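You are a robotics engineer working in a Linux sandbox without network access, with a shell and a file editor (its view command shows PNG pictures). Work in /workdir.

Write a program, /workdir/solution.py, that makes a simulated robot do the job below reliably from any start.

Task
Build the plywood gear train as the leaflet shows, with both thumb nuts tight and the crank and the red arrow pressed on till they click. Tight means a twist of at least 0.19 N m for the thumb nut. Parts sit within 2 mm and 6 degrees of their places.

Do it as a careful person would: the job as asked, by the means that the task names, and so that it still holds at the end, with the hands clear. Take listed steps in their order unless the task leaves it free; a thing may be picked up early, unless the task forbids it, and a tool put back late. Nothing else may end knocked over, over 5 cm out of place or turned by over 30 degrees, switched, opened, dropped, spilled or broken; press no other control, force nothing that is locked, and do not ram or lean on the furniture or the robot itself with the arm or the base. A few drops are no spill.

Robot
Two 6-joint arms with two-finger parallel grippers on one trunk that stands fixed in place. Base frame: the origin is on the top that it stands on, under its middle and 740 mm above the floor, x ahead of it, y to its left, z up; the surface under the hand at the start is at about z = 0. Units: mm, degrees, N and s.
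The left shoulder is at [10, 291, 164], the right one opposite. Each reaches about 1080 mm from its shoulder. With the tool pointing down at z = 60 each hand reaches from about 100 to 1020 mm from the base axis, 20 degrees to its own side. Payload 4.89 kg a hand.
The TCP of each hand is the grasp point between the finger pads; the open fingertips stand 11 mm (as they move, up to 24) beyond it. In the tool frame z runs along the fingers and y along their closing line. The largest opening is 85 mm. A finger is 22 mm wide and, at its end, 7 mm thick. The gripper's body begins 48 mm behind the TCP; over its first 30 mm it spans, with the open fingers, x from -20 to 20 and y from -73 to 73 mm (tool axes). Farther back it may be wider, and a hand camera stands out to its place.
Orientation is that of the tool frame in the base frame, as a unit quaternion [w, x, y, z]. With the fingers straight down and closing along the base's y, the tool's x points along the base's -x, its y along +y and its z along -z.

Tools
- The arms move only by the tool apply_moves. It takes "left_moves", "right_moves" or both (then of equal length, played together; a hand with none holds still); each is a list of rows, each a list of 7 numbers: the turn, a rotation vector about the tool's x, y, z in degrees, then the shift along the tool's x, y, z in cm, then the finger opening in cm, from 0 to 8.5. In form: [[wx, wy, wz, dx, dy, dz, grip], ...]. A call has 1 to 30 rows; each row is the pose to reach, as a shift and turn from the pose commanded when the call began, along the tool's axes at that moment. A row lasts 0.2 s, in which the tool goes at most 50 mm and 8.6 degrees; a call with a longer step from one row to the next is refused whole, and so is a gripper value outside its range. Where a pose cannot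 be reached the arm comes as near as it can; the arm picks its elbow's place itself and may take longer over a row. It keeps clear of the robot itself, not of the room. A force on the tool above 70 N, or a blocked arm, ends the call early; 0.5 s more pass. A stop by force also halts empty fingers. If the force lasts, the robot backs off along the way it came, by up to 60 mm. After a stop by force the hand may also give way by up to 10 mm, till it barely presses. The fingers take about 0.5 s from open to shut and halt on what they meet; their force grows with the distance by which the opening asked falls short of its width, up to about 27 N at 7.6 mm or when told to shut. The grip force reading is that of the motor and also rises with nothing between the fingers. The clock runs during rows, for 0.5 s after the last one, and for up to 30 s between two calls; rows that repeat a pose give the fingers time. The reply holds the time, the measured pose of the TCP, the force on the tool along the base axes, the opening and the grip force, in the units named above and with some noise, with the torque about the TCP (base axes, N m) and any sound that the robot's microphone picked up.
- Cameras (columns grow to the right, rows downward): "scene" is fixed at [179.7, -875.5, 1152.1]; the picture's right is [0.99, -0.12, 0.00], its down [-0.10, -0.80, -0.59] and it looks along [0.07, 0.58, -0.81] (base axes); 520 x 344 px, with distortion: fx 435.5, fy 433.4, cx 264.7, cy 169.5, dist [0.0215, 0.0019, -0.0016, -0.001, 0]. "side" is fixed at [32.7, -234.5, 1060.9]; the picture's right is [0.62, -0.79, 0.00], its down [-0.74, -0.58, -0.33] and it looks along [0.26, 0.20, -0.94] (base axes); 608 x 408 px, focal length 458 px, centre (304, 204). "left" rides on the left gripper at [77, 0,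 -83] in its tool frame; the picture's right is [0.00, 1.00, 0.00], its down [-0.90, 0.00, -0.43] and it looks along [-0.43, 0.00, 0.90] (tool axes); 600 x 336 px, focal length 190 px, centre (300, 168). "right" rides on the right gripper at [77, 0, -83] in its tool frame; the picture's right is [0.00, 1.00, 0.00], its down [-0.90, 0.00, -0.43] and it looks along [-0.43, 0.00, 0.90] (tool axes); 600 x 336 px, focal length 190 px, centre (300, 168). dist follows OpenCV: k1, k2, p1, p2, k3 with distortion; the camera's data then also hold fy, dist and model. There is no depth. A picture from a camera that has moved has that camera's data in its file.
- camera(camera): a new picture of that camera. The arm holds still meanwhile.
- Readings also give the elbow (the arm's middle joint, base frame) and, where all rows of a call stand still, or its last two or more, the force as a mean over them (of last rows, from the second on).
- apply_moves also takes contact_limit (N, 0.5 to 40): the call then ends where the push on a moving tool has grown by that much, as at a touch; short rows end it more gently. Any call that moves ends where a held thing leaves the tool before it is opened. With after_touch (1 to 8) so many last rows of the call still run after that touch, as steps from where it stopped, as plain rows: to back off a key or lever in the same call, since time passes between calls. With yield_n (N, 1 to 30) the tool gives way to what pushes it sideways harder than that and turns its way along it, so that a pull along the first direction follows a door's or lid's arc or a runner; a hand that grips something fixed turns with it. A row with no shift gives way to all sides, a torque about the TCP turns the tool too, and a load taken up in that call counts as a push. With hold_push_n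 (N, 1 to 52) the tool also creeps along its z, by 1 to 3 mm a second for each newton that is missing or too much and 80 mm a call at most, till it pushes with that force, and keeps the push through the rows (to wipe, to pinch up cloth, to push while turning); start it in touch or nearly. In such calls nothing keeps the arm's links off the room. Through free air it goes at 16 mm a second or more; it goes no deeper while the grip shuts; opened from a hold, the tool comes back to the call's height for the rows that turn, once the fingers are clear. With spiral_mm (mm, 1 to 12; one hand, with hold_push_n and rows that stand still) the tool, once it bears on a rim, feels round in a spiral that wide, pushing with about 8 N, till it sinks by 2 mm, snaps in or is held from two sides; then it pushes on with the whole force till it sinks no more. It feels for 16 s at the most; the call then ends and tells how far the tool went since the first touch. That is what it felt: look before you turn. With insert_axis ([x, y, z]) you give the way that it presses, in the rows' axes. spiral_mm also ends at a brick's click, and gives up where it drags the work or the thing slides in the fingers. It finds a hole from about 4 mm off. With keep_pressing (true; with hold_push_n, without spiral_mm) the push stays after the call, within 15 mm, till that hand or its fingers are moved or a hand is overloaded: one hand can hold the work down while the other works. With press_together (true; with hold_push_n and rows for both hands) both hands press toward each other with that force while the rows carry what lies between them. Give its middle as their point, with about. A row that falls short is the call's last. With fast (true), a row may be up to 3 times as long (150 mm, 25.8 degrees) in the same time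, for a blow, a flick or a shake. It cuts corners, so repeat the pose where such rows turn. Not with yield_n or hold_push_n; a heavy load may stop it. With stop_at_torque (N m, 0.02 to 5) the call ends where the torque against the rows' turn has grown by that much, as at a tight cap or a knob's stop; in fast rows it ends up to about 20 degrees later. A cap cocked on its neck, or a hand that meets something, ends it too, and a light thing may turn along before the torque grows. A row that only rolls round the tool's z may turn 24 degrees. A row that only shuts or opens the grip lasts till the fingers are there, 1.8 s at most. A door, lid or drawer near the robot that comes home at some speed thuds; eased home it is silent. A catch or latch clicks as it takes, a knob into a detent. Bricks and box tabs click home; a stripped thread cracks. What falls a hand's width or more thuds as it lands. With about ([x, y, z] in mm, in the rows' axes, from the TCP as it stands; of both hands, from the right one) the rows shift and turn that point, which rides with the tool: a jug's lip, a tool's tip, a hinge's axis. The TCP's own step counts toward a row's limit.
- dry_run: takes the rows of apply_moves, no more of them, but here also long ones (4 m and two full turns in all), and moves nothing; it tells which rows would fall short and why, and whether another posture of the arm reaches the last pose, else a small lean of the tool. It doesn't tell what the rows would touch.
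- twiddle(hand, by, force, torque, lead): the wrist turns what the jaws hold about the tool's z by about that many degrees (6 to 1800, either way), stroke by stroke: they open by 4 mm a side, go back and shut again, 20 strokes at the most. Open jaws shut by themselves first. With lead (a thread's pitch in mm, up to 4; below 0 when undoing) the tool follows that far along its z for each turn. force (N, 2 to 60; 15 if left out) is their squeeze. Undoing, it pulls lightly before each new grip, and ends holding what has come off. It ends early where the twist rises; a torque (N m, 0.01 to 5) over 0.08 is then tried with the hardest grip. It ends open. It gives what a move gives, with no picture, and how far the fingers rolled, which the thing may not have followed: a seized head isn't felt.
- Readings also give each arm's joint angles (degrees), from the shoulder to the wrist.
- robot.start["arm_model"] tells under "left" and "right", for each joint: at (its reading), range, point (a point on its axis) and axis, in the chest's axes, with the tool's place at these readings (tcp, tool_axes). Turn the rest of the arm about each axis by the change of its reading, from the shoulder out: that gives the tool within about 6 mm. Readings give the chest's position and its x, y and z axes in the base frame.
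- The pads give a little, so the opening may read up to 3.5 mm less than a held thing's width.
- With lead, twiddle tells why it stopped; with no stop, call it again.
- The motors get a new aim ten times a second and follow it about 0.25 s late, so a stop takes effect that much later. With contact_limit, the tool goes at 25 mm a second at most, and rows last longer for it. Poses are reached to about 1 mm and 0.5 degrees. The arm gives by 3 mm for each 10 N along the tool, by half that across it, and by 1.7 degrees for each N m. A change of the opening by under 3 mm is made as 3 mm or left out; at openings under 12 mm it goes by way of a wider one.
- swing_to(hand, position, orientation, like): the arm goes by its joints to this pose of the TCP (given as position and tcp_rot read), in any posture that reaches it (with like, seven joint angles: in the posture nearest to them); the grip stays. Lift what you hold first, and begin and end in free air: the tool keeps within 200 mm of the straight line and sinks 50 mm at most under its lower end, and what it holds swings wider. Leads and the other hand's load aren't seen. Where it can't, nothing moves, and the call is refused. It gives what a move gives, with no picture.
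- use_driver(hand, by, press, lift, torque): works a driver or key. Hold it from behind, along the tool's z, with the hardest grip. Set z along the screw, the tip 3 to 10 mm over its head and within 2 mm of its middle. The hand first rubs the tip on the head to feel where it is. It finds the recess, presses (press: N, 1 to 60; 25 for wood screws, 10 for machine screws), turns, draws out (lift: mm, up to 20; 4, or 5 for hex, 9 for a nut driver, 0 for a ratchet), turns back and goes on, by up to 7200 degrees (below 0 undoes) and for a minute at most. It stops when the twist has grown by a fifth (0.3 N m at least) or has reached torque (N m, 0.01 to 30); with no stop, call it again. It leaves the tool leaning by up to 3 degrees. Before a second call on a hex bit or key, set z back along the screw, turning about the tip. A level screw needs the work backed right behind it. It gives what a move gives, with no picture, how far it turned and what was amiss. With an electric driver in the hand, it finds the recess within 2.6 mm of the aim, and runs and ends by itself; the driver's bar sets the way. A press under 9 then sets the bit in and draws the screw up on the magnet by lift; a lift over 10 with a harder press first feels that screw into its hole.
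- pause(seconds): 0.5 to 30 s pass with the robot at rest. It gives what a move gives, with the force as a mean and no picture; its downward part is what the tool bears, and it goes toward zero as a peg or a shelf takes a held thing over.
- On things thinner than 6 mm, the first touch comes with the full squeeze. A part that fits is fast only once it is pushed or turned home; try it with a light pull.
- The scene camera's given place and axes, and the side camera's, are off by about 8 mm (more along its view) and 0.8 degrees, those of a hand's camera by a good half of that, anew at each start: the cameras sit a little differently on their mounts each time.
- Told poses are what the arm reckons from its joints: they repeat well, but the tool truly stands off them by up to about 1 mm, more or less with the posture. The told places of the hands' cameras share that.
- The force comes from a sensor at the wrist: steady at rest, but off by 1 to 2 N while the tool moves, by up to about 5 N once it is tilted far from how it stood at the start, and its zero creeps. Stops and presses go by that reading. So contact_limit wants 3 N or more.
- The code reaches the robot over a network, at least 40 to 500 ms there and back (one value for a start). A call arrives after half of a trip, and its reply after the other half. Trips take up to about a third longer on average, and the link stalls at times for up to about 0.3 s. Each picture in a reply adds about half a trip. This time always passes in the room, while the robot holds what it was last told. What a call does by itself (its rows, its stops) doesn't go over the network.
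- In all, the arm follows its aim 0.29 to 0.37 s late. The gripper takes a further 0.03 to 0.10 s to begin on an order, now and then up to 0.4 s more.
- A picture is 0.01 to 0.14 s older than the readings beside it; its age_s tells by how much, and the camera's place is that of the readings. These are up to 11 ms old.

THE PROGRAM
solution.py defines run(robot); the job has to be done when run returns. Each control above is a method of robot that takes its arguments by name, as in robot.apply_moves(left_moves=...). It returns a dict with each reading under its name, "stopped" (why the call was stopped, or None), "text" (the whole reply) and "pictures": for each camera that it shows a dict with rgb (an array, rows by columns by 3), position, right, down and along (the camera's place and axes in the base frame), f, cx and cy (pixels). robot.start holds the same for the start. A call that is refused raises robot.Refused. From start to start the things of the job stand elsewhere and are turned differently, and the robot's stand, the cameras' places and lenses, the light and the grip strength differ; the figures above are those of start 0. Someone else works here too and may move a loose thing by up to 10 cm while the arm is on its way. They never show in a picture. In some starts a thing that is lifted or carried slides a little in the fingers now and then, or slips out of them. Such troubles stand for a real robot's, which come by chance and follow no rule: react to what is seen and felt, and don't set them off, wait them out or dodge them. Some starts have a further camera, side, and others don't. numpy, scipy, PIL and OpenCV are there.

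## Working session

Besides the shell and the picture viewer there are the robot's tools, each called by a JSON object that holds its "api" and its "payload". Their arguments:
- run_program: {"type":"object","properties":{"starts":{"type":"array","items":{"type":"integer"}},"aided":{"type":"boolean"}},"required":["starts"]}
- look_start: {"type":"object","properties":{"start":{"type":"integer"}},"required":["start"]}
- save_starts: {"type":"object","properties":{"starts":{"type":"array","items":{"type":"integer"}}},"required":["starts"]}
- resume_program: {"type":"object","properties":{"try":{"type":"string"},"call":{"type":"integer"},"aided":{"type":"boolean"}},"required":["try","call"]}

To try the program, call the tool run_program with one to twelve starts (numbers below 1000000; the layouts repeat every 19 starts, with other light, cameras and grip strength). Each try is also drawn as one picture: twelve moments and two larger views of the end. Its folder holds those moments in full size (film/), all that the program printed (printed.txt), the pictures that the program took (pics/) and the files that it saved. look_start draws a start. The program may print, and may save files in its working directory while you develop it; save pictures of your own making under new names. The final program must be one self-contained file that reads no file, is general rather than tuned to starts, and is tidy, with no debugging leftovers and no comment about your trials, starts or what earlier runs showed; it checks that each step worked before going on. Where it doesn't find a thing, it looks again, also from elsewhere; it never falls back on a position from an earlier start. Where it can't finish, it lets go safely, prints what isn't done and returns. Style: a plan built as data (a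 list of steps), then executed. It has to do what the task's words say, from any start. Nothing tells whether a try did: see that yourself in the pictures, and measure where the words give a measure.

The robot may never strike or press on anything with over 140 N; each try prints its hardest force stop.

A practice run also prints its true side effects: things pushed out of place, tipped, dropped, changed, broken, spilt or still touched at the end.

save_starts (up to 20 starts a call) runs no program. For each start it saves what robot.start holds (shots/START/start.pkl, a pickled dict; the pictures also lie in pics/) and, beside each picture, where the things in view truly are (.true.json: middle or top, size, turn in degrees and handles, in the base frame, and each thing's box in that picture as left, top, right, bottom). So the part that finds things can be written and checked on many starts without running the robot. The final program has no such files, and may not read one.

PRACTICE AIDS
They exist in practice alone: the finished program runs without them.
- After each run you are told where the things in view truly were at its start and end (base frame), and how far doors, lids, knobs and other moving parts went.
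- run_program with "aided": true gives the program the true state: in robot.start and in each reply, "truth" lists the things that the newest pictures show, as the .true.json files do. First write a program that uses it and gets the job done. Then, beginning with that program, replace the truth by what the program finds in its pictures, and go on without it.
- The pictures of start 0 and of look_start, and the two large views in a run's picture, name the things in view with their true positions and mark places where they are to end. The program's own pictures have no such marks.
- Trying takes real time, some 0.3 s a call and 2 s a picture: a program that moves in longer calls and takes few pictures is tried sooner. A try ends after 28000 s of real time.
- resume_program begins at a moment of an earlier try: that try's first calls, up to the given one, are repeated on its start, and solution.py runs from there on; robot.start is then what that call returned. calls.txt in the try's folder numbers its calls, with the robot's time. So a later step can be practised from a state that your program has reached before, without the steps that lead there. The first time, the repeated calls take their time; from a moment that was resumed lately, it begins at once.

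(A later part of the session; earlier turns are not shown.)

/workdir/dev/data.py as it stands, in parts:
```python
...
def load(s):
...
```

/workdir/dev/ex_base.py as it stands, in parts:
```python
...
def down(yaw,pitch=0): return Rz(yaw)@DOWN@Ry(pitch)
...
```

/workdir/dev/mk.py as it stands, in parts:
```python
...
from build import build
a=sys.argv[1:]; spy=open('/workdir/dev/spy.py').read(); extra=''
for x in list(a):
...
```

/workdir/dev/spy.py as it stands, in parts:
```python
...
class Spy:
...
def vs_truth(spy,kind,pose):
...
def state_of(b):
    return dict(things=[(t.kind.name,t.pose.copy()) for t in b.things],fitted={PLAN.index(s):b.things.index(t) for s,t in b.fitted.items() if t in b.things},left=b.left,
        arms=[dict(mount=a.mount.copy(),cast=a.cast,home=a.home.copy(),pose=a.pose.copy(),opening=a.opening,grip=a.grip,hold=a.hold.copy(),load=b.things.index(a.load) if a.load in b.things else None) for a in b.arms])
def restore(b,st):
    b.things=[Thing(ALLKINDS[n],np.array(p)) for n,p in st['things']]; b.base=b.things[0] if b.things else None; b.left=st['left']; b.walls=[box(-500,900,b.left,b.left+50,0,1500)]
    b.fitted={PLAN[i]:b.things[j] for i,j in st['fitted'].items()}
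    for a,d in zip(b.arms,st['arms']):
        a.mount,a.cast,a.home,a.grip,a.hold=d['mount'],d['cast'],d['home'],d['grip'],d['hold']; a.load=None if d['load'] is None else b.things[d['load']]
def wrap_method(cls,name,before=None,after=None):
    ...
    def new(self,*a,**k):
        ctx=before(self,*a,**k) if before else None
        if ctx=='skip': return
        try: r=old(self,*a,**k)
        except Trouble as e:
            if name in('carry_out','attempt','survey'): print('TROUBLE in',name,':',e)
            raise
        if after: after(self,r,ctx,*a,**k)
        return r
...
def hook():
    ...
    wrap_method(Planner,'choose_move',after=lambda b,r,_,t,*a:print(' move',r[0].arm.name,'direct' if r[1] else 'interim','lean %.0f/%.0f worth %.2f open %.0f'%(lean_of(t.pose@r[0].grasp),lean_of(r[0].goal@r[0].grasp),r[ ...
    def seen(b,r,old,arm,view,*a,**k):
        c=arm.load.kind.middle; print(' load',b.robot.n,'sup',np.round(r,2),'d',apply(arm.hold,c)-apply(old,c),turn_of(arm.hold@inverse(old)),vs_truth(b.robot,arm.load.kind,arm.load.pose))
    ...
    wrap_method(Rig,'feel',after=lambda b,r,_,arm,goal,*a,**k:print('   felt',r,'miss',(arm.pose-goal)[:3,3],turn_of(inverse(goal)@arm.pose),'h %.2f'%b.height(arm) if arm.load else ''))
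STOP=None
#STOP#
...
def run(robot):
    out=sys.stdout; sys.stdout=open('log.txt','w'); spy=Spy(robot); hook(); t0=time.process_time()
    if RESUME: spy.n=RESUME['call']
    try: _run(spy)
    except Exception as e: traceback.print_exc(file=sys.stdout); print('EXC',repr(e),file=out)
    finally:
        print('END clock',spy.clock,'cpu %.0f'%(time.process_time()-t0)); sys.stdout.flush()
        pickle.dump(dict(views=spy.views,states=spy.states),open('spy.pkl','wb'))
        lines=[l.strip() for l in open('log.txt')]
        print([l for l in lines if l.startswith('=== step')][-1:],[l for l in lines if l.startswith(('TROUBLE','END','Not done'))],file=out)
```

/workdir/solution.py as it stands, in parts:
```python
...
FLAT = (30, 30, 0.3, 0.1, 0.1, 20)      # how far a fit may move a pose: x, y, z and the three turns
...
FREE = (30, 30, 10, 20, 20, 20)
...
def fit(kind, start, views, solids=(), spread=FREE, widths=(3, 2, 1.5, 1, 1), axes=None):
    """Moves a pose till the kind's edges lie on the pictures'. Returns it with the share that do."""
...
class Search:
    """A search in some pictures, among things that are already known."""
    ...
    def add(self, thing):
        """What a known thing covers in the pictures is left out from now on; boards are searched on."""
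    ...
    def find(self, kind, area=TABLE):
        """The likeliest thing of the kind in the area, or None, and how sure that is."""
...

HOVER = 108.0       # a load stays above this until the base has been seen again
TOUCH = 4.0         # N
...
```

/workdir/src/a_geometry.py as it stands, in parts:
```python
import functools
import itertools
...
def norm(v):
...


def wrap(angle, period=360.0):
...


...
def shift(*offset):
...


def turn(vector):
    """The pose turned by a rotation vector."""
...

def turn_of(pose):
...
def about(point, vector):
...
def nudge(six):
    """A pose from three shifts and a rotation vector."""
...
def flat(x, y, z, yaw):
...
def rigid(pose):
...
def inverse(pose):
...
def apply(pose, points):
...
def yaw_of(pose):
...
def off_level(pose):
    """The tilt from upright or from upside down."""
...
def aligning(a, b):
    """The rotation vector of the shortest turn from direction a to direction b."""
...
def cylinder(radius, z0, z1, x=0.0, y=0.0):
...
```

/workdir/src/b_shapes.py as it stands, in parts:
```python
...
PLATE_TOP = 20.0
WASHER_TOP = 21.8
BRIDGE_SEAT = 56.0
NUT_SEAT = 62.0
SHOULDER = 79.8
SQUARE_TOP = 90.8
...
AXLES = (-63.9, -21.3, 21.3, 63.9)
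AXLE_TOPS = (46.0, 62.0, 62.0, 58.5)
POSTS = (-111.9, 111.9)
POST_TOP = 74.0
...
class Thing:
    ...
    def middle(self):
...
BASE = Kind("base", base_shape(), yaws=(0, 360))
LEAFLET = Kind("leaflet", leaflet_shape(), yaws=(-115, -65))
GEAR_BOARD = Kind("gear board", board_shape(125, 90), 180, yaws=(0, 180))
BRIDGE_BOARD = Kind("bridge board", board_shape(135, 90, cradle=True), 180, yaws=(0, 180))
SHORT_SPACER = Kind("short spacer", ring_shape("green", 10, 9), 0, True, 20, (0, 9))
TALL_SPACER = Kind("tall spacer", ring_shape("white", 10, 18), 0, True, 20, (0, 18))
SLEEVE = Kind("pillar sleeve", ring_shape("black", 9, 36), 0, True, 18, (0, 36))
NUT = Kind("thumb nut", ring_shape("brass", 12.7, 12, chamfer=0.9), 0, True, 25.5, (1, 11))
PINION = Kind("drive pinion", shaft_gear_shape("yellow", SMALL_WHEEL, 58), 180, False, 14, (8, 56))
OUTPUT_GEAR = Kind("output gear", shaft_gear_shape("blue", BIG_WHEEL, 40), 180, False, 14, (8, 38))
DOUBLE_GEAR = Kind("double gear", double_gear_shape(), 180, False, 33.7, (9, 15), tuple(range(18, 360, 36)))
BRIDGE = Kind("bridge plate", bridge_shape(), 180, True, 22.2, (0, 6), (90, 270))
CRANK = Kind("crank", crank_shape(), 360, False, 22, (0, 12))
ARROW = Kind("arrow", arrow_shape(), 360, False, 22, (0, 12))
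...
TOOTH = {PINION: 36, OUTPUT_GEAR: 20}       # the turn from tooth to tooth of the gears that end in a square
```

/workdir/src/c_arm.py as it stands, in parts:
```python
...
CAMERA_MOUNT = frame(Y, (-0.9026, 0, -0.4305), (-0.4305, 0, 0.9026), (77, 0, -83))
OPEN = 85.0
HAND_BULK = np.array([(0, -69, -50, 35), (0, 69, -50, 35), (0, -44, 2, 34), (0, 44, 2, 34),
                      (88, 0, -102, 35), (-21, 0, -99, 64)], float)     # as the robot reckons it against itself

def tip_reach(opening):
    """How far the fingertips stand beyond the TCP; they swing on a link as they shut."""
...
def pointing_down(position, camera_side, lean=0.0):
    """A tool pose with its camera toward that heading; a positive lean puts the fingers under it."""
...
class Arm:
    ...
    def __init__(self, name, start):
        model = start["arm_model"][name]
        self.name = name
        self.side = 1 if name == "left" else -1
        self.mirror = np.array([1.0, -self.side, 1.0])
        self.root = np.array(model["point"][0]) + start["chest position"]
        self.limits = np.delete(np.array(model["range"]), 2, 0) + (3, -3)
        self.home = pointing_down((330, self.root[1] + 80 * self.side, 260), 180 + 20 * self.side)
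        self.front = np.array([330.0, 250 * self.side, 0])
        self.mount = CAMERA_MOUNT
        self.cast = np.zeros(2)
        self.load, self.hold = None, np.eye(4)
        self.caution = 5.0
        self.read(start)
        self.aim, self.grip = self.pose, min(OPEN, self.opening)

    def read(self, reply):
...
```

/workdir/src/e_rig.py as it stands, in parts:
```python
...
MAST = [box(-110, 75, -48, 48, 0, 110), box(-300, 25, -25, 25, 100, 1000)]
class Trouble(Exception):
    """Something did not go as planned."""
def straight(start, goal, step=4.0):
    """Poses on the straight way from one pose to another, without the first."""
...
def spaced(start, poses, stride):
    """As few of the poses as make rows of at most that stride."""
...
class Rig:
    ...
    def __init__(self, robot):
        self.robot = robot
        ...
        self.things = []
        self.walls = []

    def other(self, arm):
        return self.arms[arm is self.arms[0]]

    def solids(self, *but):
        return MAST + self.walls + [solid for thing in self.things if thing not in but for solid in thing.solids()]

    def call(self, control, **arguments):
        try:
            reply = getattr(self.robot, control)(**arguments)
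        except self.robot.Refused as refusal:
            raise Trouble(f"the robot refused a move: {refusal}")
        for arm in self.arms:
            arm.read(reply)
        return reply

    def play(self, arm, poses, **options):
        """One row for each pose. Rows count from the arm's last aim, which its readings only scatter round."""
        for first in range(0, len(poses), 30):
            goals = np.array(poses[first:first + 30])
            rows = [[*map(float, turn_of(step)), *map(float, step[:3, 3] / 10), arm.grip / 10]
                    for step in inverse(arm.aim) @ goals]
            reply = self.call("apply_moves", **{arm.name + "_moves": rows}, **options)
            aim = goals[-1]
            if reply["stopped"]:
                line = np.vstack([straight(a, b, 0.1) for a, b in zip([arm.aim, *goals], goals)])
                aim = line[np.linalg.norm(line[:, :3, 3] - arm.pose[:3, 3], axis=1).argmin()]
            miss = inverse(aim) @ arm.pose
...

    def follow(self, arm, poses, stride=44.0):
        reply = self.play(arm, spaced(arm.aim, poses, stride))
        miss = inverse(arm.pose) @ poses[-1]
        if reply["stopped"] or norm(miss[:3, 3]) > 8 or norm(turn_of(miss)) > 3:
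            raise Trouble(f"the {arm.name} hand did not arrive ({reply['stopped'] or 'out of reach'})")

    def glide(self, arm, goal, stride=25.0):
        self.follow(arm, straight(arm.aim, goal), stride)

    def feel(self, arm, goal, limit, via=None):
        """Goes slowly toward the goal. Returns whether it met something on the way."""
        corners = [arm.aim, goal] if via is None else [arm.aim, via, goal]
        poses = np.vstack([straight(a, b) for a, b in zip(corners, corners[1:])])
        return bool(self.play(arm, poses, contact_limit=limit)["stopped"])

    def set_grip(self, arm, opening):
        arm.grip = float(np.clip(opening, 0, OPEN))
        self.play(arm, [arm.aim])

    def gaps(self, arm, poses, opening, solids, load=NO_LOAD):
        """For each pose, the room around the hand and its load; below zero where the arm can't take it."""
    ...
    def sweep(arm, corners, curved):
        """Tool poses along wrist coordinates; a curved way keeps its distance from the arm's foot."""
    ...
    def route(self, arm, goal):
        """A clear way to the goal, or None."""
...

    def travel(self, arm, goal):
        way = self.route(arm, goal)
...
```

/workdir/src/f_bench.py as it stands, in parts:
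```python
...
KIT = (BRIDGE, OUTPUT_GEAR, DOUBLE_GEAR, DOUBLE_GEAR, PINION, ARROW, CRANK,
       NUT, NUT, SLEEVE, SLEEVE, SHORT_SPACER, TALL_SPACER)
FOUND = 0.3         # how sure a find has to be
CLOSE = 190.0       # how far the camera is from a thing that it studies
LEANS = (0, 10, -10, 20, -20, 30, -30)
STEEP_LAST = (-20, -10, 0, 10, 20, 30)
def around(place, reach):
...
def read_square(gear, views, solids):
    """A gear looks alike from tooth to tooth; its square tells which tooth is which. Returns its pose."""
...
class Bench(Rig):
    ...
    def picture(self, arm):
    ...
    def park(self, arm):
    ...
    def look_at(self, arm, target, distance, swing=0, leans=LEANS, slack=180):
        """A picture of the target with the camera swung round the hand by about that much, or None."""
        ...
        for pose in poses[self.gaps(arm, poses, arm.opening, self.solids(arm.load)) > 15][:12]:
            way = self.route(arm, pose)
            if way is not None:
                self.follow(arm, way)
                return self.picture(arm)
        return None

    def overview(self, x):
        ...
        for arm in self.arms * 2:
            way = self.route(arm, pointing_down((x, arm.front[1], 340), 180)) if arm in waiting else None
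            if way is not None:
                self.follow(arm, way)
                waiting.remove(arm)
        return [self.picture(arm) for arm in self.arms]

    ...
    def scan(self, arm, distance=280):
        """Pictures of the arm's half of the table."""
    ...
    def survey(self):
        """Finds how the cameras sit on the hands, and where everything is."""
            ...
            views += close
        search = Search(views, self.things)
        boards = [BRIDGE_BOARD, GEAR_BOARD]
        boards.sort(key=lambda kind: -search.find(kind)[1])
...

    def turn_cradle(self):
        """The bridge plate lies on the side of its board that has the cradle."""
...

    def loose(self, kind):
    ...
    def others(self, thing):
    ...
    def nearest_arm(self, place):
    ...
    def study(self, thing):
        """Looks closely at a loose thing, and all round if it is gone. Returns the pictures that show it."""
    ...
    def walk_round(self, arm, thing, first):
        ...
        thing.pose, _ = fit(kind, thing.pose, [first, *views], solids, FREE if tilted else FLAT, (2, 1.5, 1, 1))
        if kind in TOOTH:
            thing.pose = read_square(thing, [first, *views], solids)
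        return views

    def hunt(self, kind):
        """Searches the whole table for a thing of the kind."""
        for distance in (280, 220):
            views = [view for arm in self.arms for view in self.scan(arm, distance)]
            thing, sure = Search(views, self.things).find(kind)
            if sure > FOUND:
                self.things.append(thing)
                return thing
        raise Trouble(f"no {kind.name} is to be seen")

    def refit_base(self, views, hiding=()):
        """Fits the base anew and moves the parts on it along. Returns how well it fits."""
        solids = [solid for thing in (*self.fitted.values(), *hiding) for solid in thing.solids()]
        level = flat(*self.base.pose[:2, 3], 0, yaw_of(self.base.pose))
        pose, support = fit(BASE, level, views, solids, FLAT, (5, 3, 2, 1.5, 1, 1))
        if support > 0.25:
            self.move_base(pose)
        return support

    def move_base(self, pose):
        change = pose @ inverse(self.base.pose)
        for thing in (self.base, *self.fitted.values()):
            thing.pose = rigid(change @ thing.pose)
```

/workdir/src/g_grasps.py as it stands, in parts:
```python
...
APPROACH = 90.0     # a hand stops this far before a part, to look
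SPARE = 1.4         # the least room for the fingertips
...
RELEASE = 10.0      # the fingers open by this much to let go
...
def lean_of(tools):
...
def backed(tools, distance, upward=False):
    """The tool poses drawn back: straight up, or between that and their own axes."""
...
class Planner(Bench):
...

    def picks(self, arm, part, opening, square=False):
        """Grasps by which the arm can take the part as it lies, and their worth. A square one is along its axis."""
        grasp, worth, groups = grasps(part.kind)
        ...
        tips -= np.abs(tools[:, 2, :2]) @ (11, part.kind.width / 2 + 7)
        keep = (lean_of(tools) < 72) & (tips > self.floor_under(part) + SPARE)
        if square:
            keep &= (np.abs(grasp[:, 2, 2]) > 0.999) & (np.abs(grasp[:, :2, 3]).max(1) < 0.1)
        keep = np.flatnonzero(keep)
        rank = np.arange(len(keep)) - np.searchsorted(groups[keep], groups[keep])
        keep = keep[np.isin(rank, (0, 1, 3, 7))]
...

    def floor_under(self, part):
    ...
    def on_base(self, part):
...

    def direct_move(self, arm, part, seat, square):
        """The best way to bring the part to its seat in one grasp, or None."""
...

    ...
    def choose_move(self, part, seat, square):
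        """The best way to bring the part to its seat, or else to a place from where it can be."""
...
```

```bash
cd /workdir && python - <<'E'
def sub(f,a,b,n=1):
    s=open(f).read(); assert s.count(a)>=1,(f,a); open(f,'w').write(s.replace(a,b) if n==0 else s.replace(a,b,n))
def between(f,a,b,new):
    s=open(f).read(); i=s.index(a); j=s.index(b,i) if b else len(s); open(f,'w').write(s[:i]+new+s[j:])
f='src/e_rig.py'
sub(f,'''        self.walls = []

''','''        self.walls = []
        self.snaps = 0

''')
between(f,'    def call(self','    def play(self','''    def call(self, control, **arguments):
        try:
            reply = getattr(self.robot, control)(**arguments)
        except self.robot.Refused as refusal:
            raise Trouble(f"the robot refused a move: {refusal}")
        self.snaps += any(sound in str(reply.get("heard")) for sound in ("snap", "click"))
        for arm in self.arms:
            arm.read(reply)
            if arm.load and arm.opening < arm.load.kind.width - 6:
                part, arm.load, arm.aim = arm.load, None, arm.pose
                part.pose = shift(*arm.pose[:2, 3], 0)
                raise Trouble(f"the {part.kind.name} slipped out of the fingers")
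        return reply

''')
between(f,'    def follow(self','    def set_grip(self','''    def follow(self, arm, poses, stride=44.0):
        """Moves through free air. Returns whether the hand got to the last pose."""
        reply = self.play(arm, spaced(arm.aim, poses, stride))
        if reply["stopped"]:
            raise Trouble(f"the {arm.name} hand met something on its way")
        miss = inverse(arm.pose) @ poses[-1]
        return norm(miss[:3, 3]) < 8 and norm(turn_of(miss)) < 3

    def glide(self, arm, goal, stride=25.0):
        if not self.follow(arm, straight(arm.aim, goal), stride):
            raise Trouble(f"the {arm.name} hand did not arrive")

    def feel(self, arm, goal, limit, via=None):
        """Goes slowly toward the goal. Returns whether it met something on the way."""
        corners = [arm.aim, goal] if via is None else [arm.aim, via, goal]
        poses = np.vstack([straight(a, b, 3.2) for a, b in zip(corners, corners[1:])])
        return bool(self.play(arm, poses, contact_limit=limit)["stopped"])

''')
sub(f,'''            if reply["stopped"]:
                break
''','''            arm.caution += 4 * ("robot's body" in reply["text"])
            if reply["stopped"]:
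                break
''')
between(f,'    def travel(self',None,'''    def go(self, arm, goal):
        """Travels to the goal if there is a clear way. Returns whether the hand got there."""
        for _ in range(3):
            way = self.route(arm, goal)
            if way is None:
                break
            if self.follow(arm, way):
                return True
        return False

    def travel(self, arm, goal):
        if not self.go(arm, goal):
            raise Trouble(f"there is no clear way for the {arm.name} hand")
''')
sub(f,'''        return MAST + self.walls''','''        feet = [cylinder(70, 0, 235, *arm.root[:2]) for arm in self.arms]
        return MAST + feet + self.walls''')
sub('src/c_arm.py','''        self.caution = 5.0
''','''        self.caution = CAUTION
''')
sub('src/c_arm.py','''OPEN = 85.0
''','''OPEN = 85.0
CAUTION = 5.0       # kept between a hand and its own arm; it grows where the robot stops a hand short
''')

f='src/f_bench.py'
sub(f,'''            way = self.route(arm, pose)
            if way is not None:
                self.follow(arm, way)
                return self.picture(arm)
''','''            if self.go(arm, pose):
                return self.picture(arm)
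''')
sub(f,'''            way = self.route(arm, pointing_down((x, arm.front[1], 340), 180)) if arm in waiting else None
            if way is not None:
                self.follow(arm, way)
                waiting.remove(arm)
''','''            if arm in waiting and self.go(arm, pointing_down((x, arm.front[1], 340), 180)):
                waiting.remove(arm)
''')
between(f,'''        search = Search(views, self.things)
        boards''','    def turn_cradle','''        self.take_stock(views)

    def take_stock(self, views):
        """Finds the boards, and the parts that are not yet fitted."""
        self.things = [thing for thing in self.things if thing.kind in (BASE, LEAFLET)] + list(self.fitted.values())
        search = Search(views, self.things)
        wanted = sorted((BRIDGE_BOARD, GEAR_BOARD), key=lambda kind: -search.find(kind)[1]) + list(KIT)
        for part in self.fitted.values():
            wanted.remove(part.kind)
        for kind in wanted:
            thing, sure = search.find(kind)
            if sure > FOUND:
                search.add(thing)
                self.things.append(thing)
        self.turn_cradle()

''')
between(f,'    def hunt(self',None,'''    def hunt(self, kind):
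        """The loose things of the kind; where none is known, the whole table is searched again."""
        for distance in (280, 220):
            if not self.loose(kind):
                self.take_stock([view for arm in self.arms for view in self.scan(arm, distance)])
        if not self.loose(kind):
            raise Trouble(f"no {kind.name} is to be seen")
        return self.loose(kind)

    def refit_base(self, view):
        """Fits the base anew and moves the parts on it along. Returns how well it fits."""
        hiding = [*self.fitted.values(), *filter(None, [view.arm.load])]
        solids = [solid for thing in hiding for solid in thing.solids()]
        level = flat(*self.base.pose[:2, 3], 0, yaw_of(self.base.pose))
        pose, support = fit(BASE, level, [view], solids, FLAT, (5, 3, 2, 1.5, 1, 1))
        if support > STILL_THERE:
            self.move_base(pose)
        return support

    def find_base_again(self, arm):
        """Looks for the base from higher up."""
        views = [self.look_at(arm, self.base.middle, 330, swing) for swing in (0, 90)]
        known = [thing for thing in self.others(self.base) if thing not in self.fitted.values()]
        base, sure = Search([view for view in views if view], known).find(BASE, around(self.base.middle, 160))
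        if sure < FOUND:
            raise Trouble("the base is not where it was")
        self.move_base(base.pose)

    def move_base(self, pose):
        change = pose @ inverse(self.base.pose)
        for thing in (self.base, *self.fitted.values()):
            thing.pose = rigid(change @ thing.pose)
''')
sub(f,'''CLOSE = 190.0''','''STILL_THERE = 0.33  # the share of the base's edges that has to be where it is expected
CLOSE = 190.0''')
sub(f,'''        if kind in TOOTH:
            thing.pose = read_square''','''        if kind in TOOTH and views:
            thing.pose = read_square''')

f='src/g_grasps.py'
sub(f,'''    def picks(self, arm, part, opening, square=False):
        """Grasps by which the arm can take the part as it lies, and their worth. A square one is along its axis."""''','''    def picks(self, arm, part, opening):
        """Grasps by which the arm can take the part as it lies, and their worth."""''')
sub(f,'''        keep = (lean_of(tools) < 72) & (tips > self.floor_under(part) + SPARE)
        if square:
            keep &= (np.abs(grasp[:, 2, 2]) > 0.999) & (np.abs(grasp[:, :2, 3]).max(1) < 0.1)
        keep = np.flatnonzero(keep)
''','''        keep = np.flatnonzero((lean_of(tools) < 72) & (tips > self.floor_under(part) + SPARE))
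''')
s=open(f).read().replace(', square)',')'); open(f,'w').write(s)
E
cat > src/h_skills.py <<'E'


# ----------------------------------------------------------------------------
# Taking parts and fitting them.
# ----------------------------------------------------------------------------

HOVER = 108.0               # a load stays above this until the base has been seen again
TOUCH = 6.0                 # N
PUSHES = (14, 26, 38, 52)   # N, one after the other till a hub clicks
TIGHT = 0.27                # N m
THREAD = 1.0                # mm a turn
WIGGLES = (1.5, -1.5, 3, -3, 4.5, -4.5, 7, -7)      # turns that are tried where teeth stand on teeth
IN_HAND = (3, 1, 0.3, 0.3, 1, 3)                    # how far a load may lie off in the fingers,
SLID = (3, 1, 3, 0.5, 8, 3)                         # how far if it has slid,
ON_PIN = (0.4, 0.4, 5, 0.1, 0.1, 5)                 # and how far a part on its pin


@dataclass(eq=False)
class Step:
    """A part and its seat."""
    kind: Kind
    where: str
    x: float                    # along the base
    z: float                    # the height of the part's underside
    entry: float                # the height at which it meets its pin
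    driver: float = None        # the axle whose gear it meshes with or sits on
    fasten: object = None       # what is done once it has slid down
    proud: float = 0.0          # how far above its seat it stands till then

    def __str__(self):
        return f"the {self.kind.name} {self.where}"


class Handler(Planner):
    """Takes parts, sees how they lie in the hand, and sets them down."""

    def take(self, part, move, views):
        arm, kind, upward = move.arm, part.kind, self.on_base(part)
        self.park(self.other(arm))
        self.set_grip(arm, move.opening)
        self.travel(arm, backed(part.pose @ move.grasp, APPROACH, upward))
        view, solids = self.picture(arm), self.solids(part)
        spread = FLAT if off_level(part.pose) < 4 else FREE
        pose, support = fit(kind, part.pose, [view], solids, spread)
        if support < 0.2 or norm(apply(pose, kind.middle) - part.middle) > 3.5:
            raise Trouble(f"the {kind.name} has moved")
        part.pose, _ = fit(kind, pose, [view, view, *views], solids, spread, (1.5, 1, 1))
        tool = part.pose @ move.grasp
        self.feel(arm, tool, TOUCH, backed(tool, APPROACH - 10, upward))
        if norm(arm.pose[:3, 3] - tool[:3, 3]) < 3 and self.close_on(arm, part):
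            arm.hold[1, 3] = inverse(move.grasp)[1, 3]
            arm.origin = part.pose
        self.glide(arm, backed(tool, APPROACH, upward))
        if not arm.load:
            raise Trouble(f"the fingers did not close on the {kind.name} as they should")

    def close_on(self, arm, part):
        """Shuts the fingers. Returns whether they hold the part; if not, they open again."""
        opening = arm.grip
        self.set_grip(arm, 0)
        if -4.5 < arm.opening - part.kind.width < 2.5:
            arm.load, arm.hold = part, inverse(arm.pose) @ part.pose
        else:
            self.set_grip(arm, opening)
        return arm.load is part

    def see_load(self, view):
        """Finds how the load lies in the hand. Returns how well that fits."""
        arm = view.arm
        kind, expected = arm.load.kind, view.tool @ arm.hold
        axes = view.tool @ shift(apply(arm.hold, kind.middle))
        pose, support = fit(kind, expected, [view], (), IN_HAND, axes=axes)
        slides = [axes @ nudge([x, 0, z, 0, pitch, 0]) @ inverse(axes) @ expected
                  for x, z, pitch in itertools.product((0, -4, 4), (0, 4, 8), (0, -10, 10))]
        slid, better = max((fit(kind, start, [view], (), SLID, (4, 3, 2, 1.5, 1, 1), axes) for start in slides),
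                           key=lambda result: result[1])
        if better > support + 0.07:
            pose, support = slid, better
        arm.load.pose, arm.hold = pose, inverse(view.tool) @ pose
        return support

    def release(self, arm):
        part, arm.load = arm.load, None
        part.pose = arm.pose @ arm.hold
        self.set_grip(arm, part.kind.width + RELEASE)

    def rise(self, arm):
        """Draws the hand straight up, also from a push."""
        self.follow(arm, straight(arm.aim, backed(arm.aim, APPROACH, True)), 25)

    def set_down(self, arm, goal):
        self.travel(arm, backed(goal @ inverse(arm.hold), APPROACH, True))
        self.see_load(self.picture(arm))
        tool = goal @ inverse(arm.hold)
        self.feel(arm, backed(tool, -3, True), 4, backed(tool, APPROACH - 10, True))
        self.release(arm)
        self.rise(arm)

    def fetch(self, kind, seat):
        """Takes a part of the kind so that it can be put on the seat. Returns the move."""
        for _ in range(4):
            part = min(self.hunt(kind), key=lambda thing: norm(thing.middle - seat[:3, 3]))
            views = self.study(part)
            move, direct = self.choose_move(part, seat)
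            self.take(part, move, views)
            if direct:
                return move
            self.set_down(move.arm, move.goal)
        raise Trouble(f"the {kind.name} can't be taken the right way")

    def recover(self):
        """Gets the hands clear, and puts a load back where it was taken."""
        for arm in self.arms:
            for _ in range(2):
                with contextlib.suppress(Trouble):
                    if arm.pose[2, 3] < 160:
                        self.rise(arm)
                    if arm.load:
                        self.set_down(arm, arm.origin)
                    break


class Builder(Handler):
    """Fits parts on the base."""

    def gear_on(self, axle):
        return next(part for step, part in self.fitted.items() if step.x == axle and step.kind in GEARS)

    def seat(self, step, driven=True):
        """Where the step's part belongs, turned to suit the gear that drives it."""
        spin = 0.0
        if driven and step.driver is not None:
            spin = yaw_of(self.gear_on(step.driver).pose) - yaw_of(self.base.pose)
            spin = -wrap(spin, 36) * 10 / 18 if step.kind in GEARS else wrap(spin, 90)
        return self.base.pose @ flat(step.x, 0, step.z, spin)

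    def over(self, arm, step, twin, z):
        """The tool's pose with the load over its seat at that height."""
        return shift(0, 0, z - step.z) @ self.seat(step) @ twin @ inverse(arm.hold)

    @staticmethod
    def height(kind, pose):
        """How high the underside of an upright part is."""
        return apply(pose, kind.middle)[2] - kind.middle[2]

    def read_shaft(self, gear):
        """Finds how a fitted gear and its square are turned."""
        arm = self.nearest_arm(gear.middle)
        self.park(self.other(arm))
        top = apply(gear.pose, (gear.kind.height - 8) * Z)
        views = [view for view in (self.look_at(arm, top, 120, swing, STEEP_LAST) for swing in (0, 70, 70)) if view]
        if views and self.refit_base(views[-1]) > STILL_THERE:
            self.refit_spin(gear, views, np.arange(-0.5, 0.5, 0.25) * TOOTH[gear.kind])
            gear.pose = read_square(gear, views, self.solids(gear))

    def refit_spin(self, gear, views, spins=(0,)):
        fits = [fit(gear.kind, gear.pose @ turn(spin * Z), views, self.solids(gear), (0.3, 0.3, 0.3, 0.01, 0.01, 5))
                for spin in spins]
        pose, support = max(fits, key=lambda result: result[1])
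        if support > 0.25:
            gear.pose = gear.pose @ turn(wrap(yaw_of(pose) - yaw_of(gear.pose)) * Z)

    def line_up(self, arm, step):
        """Sees how the load, the base and the driving gear stand. Returns whether the base is in its place."""
        view = self.picture(arm)
        if self.see_load(view) < 0.15:
            raise Trouble(f"the {step.kind.name} has turned in the fingers")
        if self.refit_base(view) < STILL_THERE:
            return False
        if step.driver is not None:
            self.refit_spin(self.gear_on(step.driver), [view])
        return True

    def bring_over(self, arm, step, twin):
        """Brings the load to just above its pin."""
        for _ in range(3):
            self.travel(arm, self.over(arm, step, twin, HOVER))
            if self.line_up(arm, step):
                self.feel(arm, self.over(arm, step, twin, step.entry + 7), 4, self.over(arm, step, twin, HOVER - 3))
                if self.line_up(arm, step):
                    return
                self.rise(arm)
            self.find_base_again(arm)
        raise Trouble("the base is not to be seen well enough")

    def lower(self, arm, step, tool):
        """Slides the load down from that pose of the tool. It feels for the pin where the load bears
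        on a rim, and turns a gear a little where it stands on teeth."""
        rest, wiggles, spirals = step.z + step.proud, [0, *WIGGLES], 3
        while True:
            self.feel(arm, backed(tool, rest - 2 - self.height(step.kind, tool @ arm.hold), True), TOUCH + 2, tool)
            above = self.height(step.kind, arm.pose @ arm.hold) - rest
            if above < 1.8:
                return
            if step.kind in GEARS and step.driver is not None and 3.5 < above < 8.5 and len(wiggles) > 1:
                self.feel(arm, backed(arm.aim, 2, True), TOUCH)
                tool = about((arm.aim @ arm.hold)[:3, 3], (wiggles[1] - wiggles.pop(0)) * Z) @ arm.aim
            elif spirals:
                self.play(arm, [arm.aim] * 3, hold_push_n=8, spiral_mm=4, insert_axis=(-arm.pose[2, :3]).tolist())
                tool, spirals = arm.aim, spirals - 1
            else:
                raise Trouble(f"the {step.kind.name} does not go down")

    def find_on_pin(self, step, part, view):
        """Finds a part on its pin. Returns how far above its seat it is."""
        self.refit_base(view)
        kind, seat = part.kind, self.seat(step)
        upright = turn(aligning(part.pose[:3, 2], Z * np.sign(part.pose[2, 2]))) @ part.pose
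        starts = [shift(apply(seat, kind.middle + above * Z) - apply(upright, kind.middle)) @ upright
                  for above in (0, 3, 6, 10, 15)]
        pose, support = max((fit(kind, start, [view], self.solids(part), ON_PIN) for start in starts),
                            key=lambda result: result[1])
        if support < 0.2 or norm((apply(pose, kind.middle) - apply(seat, kind.middle))[:2]) > 3:
            raise Trouble(f"the {kind.name} is not on its pin")
        part.pose = pose
        return self.height(kind, pose) - step.z

    def slide_on(self, arm, step, twin):
        """Puts the load on its pin, lets go and sees that it is down."""
        part, tool = arm.load, self.over(arm, step, twin, step.entry + 4)
        for _ in range(3):
            self.lower(arm, step, tool)
            if step.driver is not None and step.kind is not ARROW:
                pose = arm.aim @ arm.hold
                spin = wrap(yaw_of(self.seat(step, False) @ twin) - yaw_of(pose))
                self.feel(arm, about(pose[:3, 3], spin * Z) @ backed(arm.aim, 0.3, True), TOUCH)
            self.release(arm)
            if self.find_on_pin(step, part, self.picture(arm)) < step.proud + 2.5:
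                self.fitted[step] = part
                return self.rise(arm)
            if not self.close_on(arm, part):
                break
            tool = arm.aim
        raise Trouble(f"the {step.kind.name} does not go down to its seat")

    def stand_over(self, arm, place, opening, sweep=0):
        """Brings the hand upright above the place, with room to roll by that sweep. Returns its pose at the place."""
        self.set_grip(arm, opening)
        tools = [pointing_down(place, arm.facing + swing) for swing in sorted(range(-180, 180, 15), key=abs)]
        for tool in tools:
            rolled = tool @ np.array([turn(roll * Z) for roll in range(0, sweep + 1, 15)])
            if self.gaps(arm, rolled, opening, self.solids(*self.fitted.values())).min() > 8:
                if self.go(arm, backed(tool, 45, True)):
                    return tool
        raise Trouble(f"the {arm.name} hand has no room over the base")

    def screw_down(self, arm, step):
        """Runs the nut down its thread till it is tight."""
        nut = self.fitted[step]
        last = apply(self.seat(step), (tip_reach(NUT.width) + 2.5) * Z)
        tool = self.stand_over(arm, last + step.proud * Z, NUT.width + 13, 180)
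        if self.feel(arm, tool, TOUCH):
            raise Trouble("the fingers do not go round the thumb nut")
        for _ in range(8):
            left = arm.pose[2, 3] - last[2]
            reply = self.call("twiddle", hand=arm.name, by=float(np.clip(360 * left / THREAD, 360, 1440)),
                              torque=TIGHT, lead=THREAD if left > 0 else 0.05)
            arm.aim, arm.grip = arm.pose, arm.opening
            if "torque asked for" in reply["text"]:
                above = self.find_on_pin(step, nut, self.picture(arm))
                self.rise(arm)
                if above > 2.5:
                    raise Trouble("the thumb nut has seized before it is down")
                return
        raise Trouble("the thumb nut does not get tight")

    def press_home(self, arm, step):
        """Presses the hub with the shut fingertips till it clicks."""
        if not self.snaps:
            tool = self.stand_over(arm, apply(self.seat(step), (ARROW.height + tip_reach(0)) * Z), 0)
            self.feel(arm, backed(tool, -2, True), TOUCH)
            if abs(arm.pose[2, 3] - tool[2, 3] - step.proud) > 3:
                raise Trouble(f"the fingertips do not meet the {step.kind.name}")
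            for push in PUSHES:
                if not self.snaps:
                    self.play(arm, [arm.aim] * 8, hold_push_n=push)
            self.rise(arm)
        if not self.snaps:
            raise Trouble(f"the {step.kind.name} does not click")

    def attempt(self, step, arm):
        if step not in self.fitted:
            if step.fasten is Builder.press_home:
                self.read_shaft(self.gear_on(step.driver))
            seat = self.seat(step)
            move = self.fetch(step.kind, seat)
            arm, twin, self.snaps = move.arm, inverse(seat) @ move.goal, 0
            self.bring_over(arm, step, twin)
            self.snaps = 0
            self.slide_on(arm, step, twin)
        if step.fasten:
            self.park(self.other(arm))
            step.fasten(self, arm, step)

    def carry_out(self, step):
        """Does one step of the plan, trying again where something goes wrong."""
        for arm in self.arms:
            arm.caution = CAUTION
        for count in range(TRIES):
            try:
                return self.attempt(step, self.arms[count % 2])
            except Trouble as trouble:
                print(f"{step}: {trouble}")
                self.recover()
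        raise Trouble(f"{step} went wrong {TRIES} times")
E
sed -i 's/^import functools/import contextlib\nimport functools/' src/a_geometry.py
sed -i 's/^HOVER = 108.0 /TRIES = 7\nHOVER = 108.0 /' src/h_skills.py
sed -i 's/arm, twin, self.snaps = move.arm, inverse(seat) @ move.goal, 0/arm, twin = move.arm, inverse(seat) @ move.goal/' src/h_skills.py
sed -i 's/        self.load, self.hold = None, np.eye(4)/        self.load, self.hold, self.origin = None, np.eye(4), None/' src/c_arm.py
echo 'GEARS = (PINION, DOUBLE_GEAR, OUTPUT_GEAR)' >> src/b_shapes.py
cat > src/i_plan.py <<'E'


# ----------------------------------------------------------------------------
# The plan, in the leaflet's order.
# ----------------------------------------------------------------------------

SCREWED = {"fasten": Builder.screw_down, "proud": 5.8}
PRESSED = {"fasten": Builder.press_home, "proud": 1.2}
PLAN = [
    Step(SHORT_SPACER, "on the third axle", AXLES[2], WASHER_TOP, AXLE_TOPS[2]),
    Step(TALL_SPACER, "on the fourth axle", AXLES[3], WASHER_TOP, AXLE_TOPS[3]),
    Step(PINION, "on the first axle", AXLES[0], WASHER_TOP, AXLE_TOPS[0]),
    Step(DOUBLE_GEAR, "on the second axle", AXLES[1], WASHER_TOP, AXLE_TOPS[1], driver=AXLES[0]),
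    Step(DOUBLE_GEAR, "on the third axle", AXLES[2], WASHER_TOP + 9, AXLE_TOPS[2], driver=AXLES[1]),
    Step(OUTPUT_GEAR, "on the fourth axle", AXLES[3], WASHER_TOP + 18, AXLE_TOPS[3], driver=AXLES[2]),
    Step(SLEEVE, "on the first post", POSTS[0], PLATE_TOP, POST_TOP),
    Step(SLEEVE, "on the second post", POSTS[1], PLATE_TOP, POST_TOP),
    Step(BRIDGE, "on the sleeves", 0, BRIDGE_SEAT, SQUARE_TOP),
    Step(NUT, "tight on the first post", POSTS[0], NUT_SEAT, POST_TOP, **SCREWED),
    Step(NUT, "tight on the second post", POSTS[1], NUT_SEAT, POST_TOP, **SCREWED),
    Step(ARROW, "pressed on the output gear", AXLES[3], SHOULDER, SQUARE_TOP, driver=AXLES[3], **PRESSED),
    Step(CRANK, "pressed on the drive pinion", AXLES[0], SHOULDER, SQUARE_TOP, driver=AXLES[0], **PRESSED),
]


def run(robot):
    builder, to_do = Builder(robot), list(PLAN)
    try:
        builder.survey()
        while to_do:
            builder.carry_out(to_do[0])
            to_do.pop(0)
        print("The gear train is built.")
    except Trouble as trouble:
        print(f"Stopped, because {trouble}. Not done: {'; '.join(map(str, to_do))}.")
    builder.recover()
    for arm in builder.arms:
        with contextlib.suppress(Trouble):
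            builder.park(arm)
E
python - <<'E'
s=open('/workdir/dev/spy.py').read()
i=s.index("    def seen(b,r,old"); j=s.index("STOP=None")
s=s[:i]+'''    def seen(b,r,old,view):
        arm=view.arm; c=arm.load.kind.middle; print(' load',b.robot.n,'sup',np.round(r,2),'d',np.round(apply(arm.hold,c)-apply(old,c),1),np.round(turn_of(arm.hold@inverse(old)),1),vs_truth(b.robot,arm.load.kind,arm.load.pose))
    wrap_method(Handler,'see_load',lambda b,v:[v.arm.hold.copy()],lambda b,r,o,v:seen(b,r,o[0],v))
    wrap_method(Bench,'refit_base',lambda b,*a:[b.base.pose.copy()],lambda b,r,o,*a:print(' base sup %.2f'%r,'d',(b.base.pose-o[0])[:2,3],'%.2f'%wrap(yaw_of(b.base.pose)-yaw_of(o[0])),vs_truth(b.robot,BASE,b.base.pose).split('~')[-1]))
    wrap_method(Rig,'feel',after=lambda b,r,_,arm,goal,*a,**k:print('   felt',r,'miss',np.round((arm.pose-goal)[:3,3],1),'h %.1f'%b.height(arm.load.kind,arm.pose@arm.hold) if arm.load else ''))
    wrap_method(Builder,'find_on_pin',after=lambda b,r,_,step,t,v:print(' onpin',b.robot.n,'%.1f'%r,vs_truth(b.robot,t.kind,t.pose)))
    wrap_method(Builder,'read_shaft',after=lambda b,r,_,t:print(' shaft',b.robot.n,vs_truth(b.robot,t.kind,t.pose)))
    wrap_method(Bench,'take_stock',after=lambda b,r,_,v:b.fitted and print(' stock',[(t.kind.name,t.middle.round().tolist()) for t in b.things if t not in b.fitted.values()]))
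'''+s[j:]
s=s.replace("if name in('carry_out','attempt','survey'): print('TROUBLE in',name,':',e)","if name in('attempt','survey'): print('TROUBLE #%d %s'%(self.robot.n,e))")
s=s.replace("""print([l for l in lines if l.startswith('=== step')][-1:],[l for l in lines if l.startswith(('TROUBLE','END','Not done'))],file=out)""","""print([l[4:12] for l in lines if l.startswith('=== step')][-1:],[l[8:70] for l in lines if l.startswith('TROUBLE')][:9],[l[:60] for l in lines if l.startswith(('END','Stopped','The gear'))],file=out)""")
s=s.replace("hold=a.hold.copy(),","hold=a.hold.copy(),origin=a.origin,").replace("a.load=None if d['load']","a.origin=d.get('origin'); a.load=None if d['load']")
open('/workdir/dev/spy.py','w').write(s)
E
python dev/mk.py && python -m pyflakes solution.py 2>/dev/null | head; cat dev/fake.py; cat dev/p1.py | head -50
```

```text
# kinematic stand-in for the robot: no pictures, no contacts
import pickle,numpy as np,sys
from scipy.spatial.transform import Rotation as Rot
sys.path.insert(0,'/workdir/dev')
from truths import truth
class Fake:
    class Refused(Exception): pass
    def __init__(s,n):
        s.n=n; s.start=pickle.load(open(f'/workdir/shots/{n}/start.pkl','rb')); s.r=dict(s.start); s.rows=0
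    def apply_moves(s,**k):
        for h in('left','right'):
            if h+'_moves' in k:
                rows=np.array(k[h+'_moves']); s.rows+=len(rows); prev=np.zeros(7)
                for r in rows:
                    assert np.linalg.norm(r[3:6]-prev[3:6])<=5.0 and np.degrees((Rot.from_rotvec(prev[:3],degrees=True).inv()*Rot.from_rotvec(r[:3],degrees=True)).magnitude())<=8.6,(r,prev); prev=r
                q=s.r[h+'_tcp_rot']; R=Rot.from_quat([*q[1:],q[0]])
                s.r[h+'_position']=list(s.r[h+'_position']+R.apply(r[3:6]*10)); q=(R*Rot.from_rotvec(r[:3],degrees=True)).as_quat(); s.r[h+'_tcp_rot']=[q[3],*q[:3]]; s.r[h+'_width']=r[6]*10
        return s.r
    def pause(s,**k): return s.r
    def camera(s,camera):
        h=camera; q=s.r[h+'_tcp_rot']; R=Rot.from_quat([*q[1:],q[0]])
        p=dict(s.start['pictures'][h],position=s.r[h+'_position']+R.apply([77,0,-83]),right=R.apply([0,1,0]),down=R.apply([-.9026,0,-.4305]),along=R.apply([-.4305,0,.9026]))
        return {'pictures':{h:p},'truth':truth(s.n)}
# offline: plans for every part of every layout, from true poses (tilted ones from the vision data)
exec(open('/workdir/dev/data.py').read()); exec(open('/workdir/dev/fake.py').read())
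import multiprocessing as mp
SEATS=[(SHORT_SPACER,AXLES[2],21.8),(TALL_SPACER,AXLES[3],21.8),(PINION,AXLES[0],21.8),(DOUBLE_GEAR,AXLES[1],21.8),(DOUBLE_GEAR,AXLES[2],30.8),(OUTPUT_GEAR,AXLES[3],39.8),(SLEEVE,POSTS[0],20),(SLEEVE,POSTS[1],20),(BRIDGE,0,56),(NUT,POSTS[0],62),(NUT,POSTS[1],62),(CRANK,AXLES[0],79.8),(ARROW,AXLES[3],79.8)]
def guess(t,things):
    k=KINDS[t['name']]; p=true_pose(t)
    if p is not None: return p
    S=Search([],things); R=np.array([(turn(t['yaw']*Z)@turn(t['tilt']*toward(a)))[:3,:3] for a in range(0,360,10)])
    R=np.array([(turn(y*Z)@turn(t['tilt']*X))[:3,:3] for y in range(0,360,5)])
    P=S.resting(k,R,k.middle,np.array(t['centre'][:2]))
    return P[np.argmin(P[:,2,3])]
def world(n):
    f=Fake(n); J=Planner(f); T=truth(n)
    if n in{s%19 for s in RUNS}: T=load([s for s in RUNS if s%19==n][0])[2]
    for t in sorted(T,key=lambda t:-t['size'][0]): J.things.append(Thing(KINDS[t['name']],guess(t,J.things)))
    J.base=J.loose(BASE)[0]; J.turn_cradle()
    J.left=[t for t in T if 'leaflet' in t['name']][0]['centre'][1]+690
    J.walls=[box(-500,900,J.left,J.left+50,0,1500)]; J.arms[0].home[1,3]=min(J.arms[0].home[1,3],J.left-210)
    for a in J.arms: a.pose=a.home.copy()
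    return J
def describe(part,m):
    return '%s l%.0f/%.0f w%.2f%s'%(m.arm.name[0],lean_of(part.pose@m.grasp),lean_of(m.goal@m.grasp),m.worth,'' if m.opening>part.kind.width+10 else ' narrow')
def one(n):
    J=world(n); out='%d: '%n; t0=time.time()
    for i,(k,x,z) in enumerate(SEATS):
        seat=J.base.pose@shift(x,0,z); L=J.loose(k)
        if not L: out+=k.name+' MISSING; '; continue
        part=L[0]; arm=J.nearest_arm(part.middle); txt=''
        for j in range(4):
            try: m,d=J.choose_move(part,seat,k is NUT)
            except Trouble: txt+='STUCK R%.0f t%.0f'%(norm((part.middle-arm.root)[:2]),tilt_of(part.pose)); break
            if d:
                if txt or lean_of(part.pose@m.grasp)>15 or m.worth<1.3 or m.arm is not arm: txt+=describe(part,m)
                break
            txt+='via(%s t%.0f) '%(describe(part,m),tilt_of(m.goal)); g=m.goal
            up=Z*np.sign(g[2,2]) if k.reversible else Z
            part.pose=g if between(g[:3,2],up)>70 else Search([],J.others(part)).resting(k,(turn(aligning(g[:3,2],up))@g)[None,:3,:3],k.middle,apply(g,k.middle)[:2])[0]
        if txt: out+=k.name[:8]+' '+txt+'; '
        part.pose=seat; J.fitted[i]=part
    return out+'%.0fs'%(time.time()-t0)
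if __name__=='__main__':
    for k in set(s[0] for s in SEATS): print(k.name,len(grasps(k)[0]),end='; ')
    print()
    with mp.Pool(2) as P:
        for t in P.imap(one,[int(a) for a in sys.argv[1:]] or range(19)): print(t,flush=True)
```

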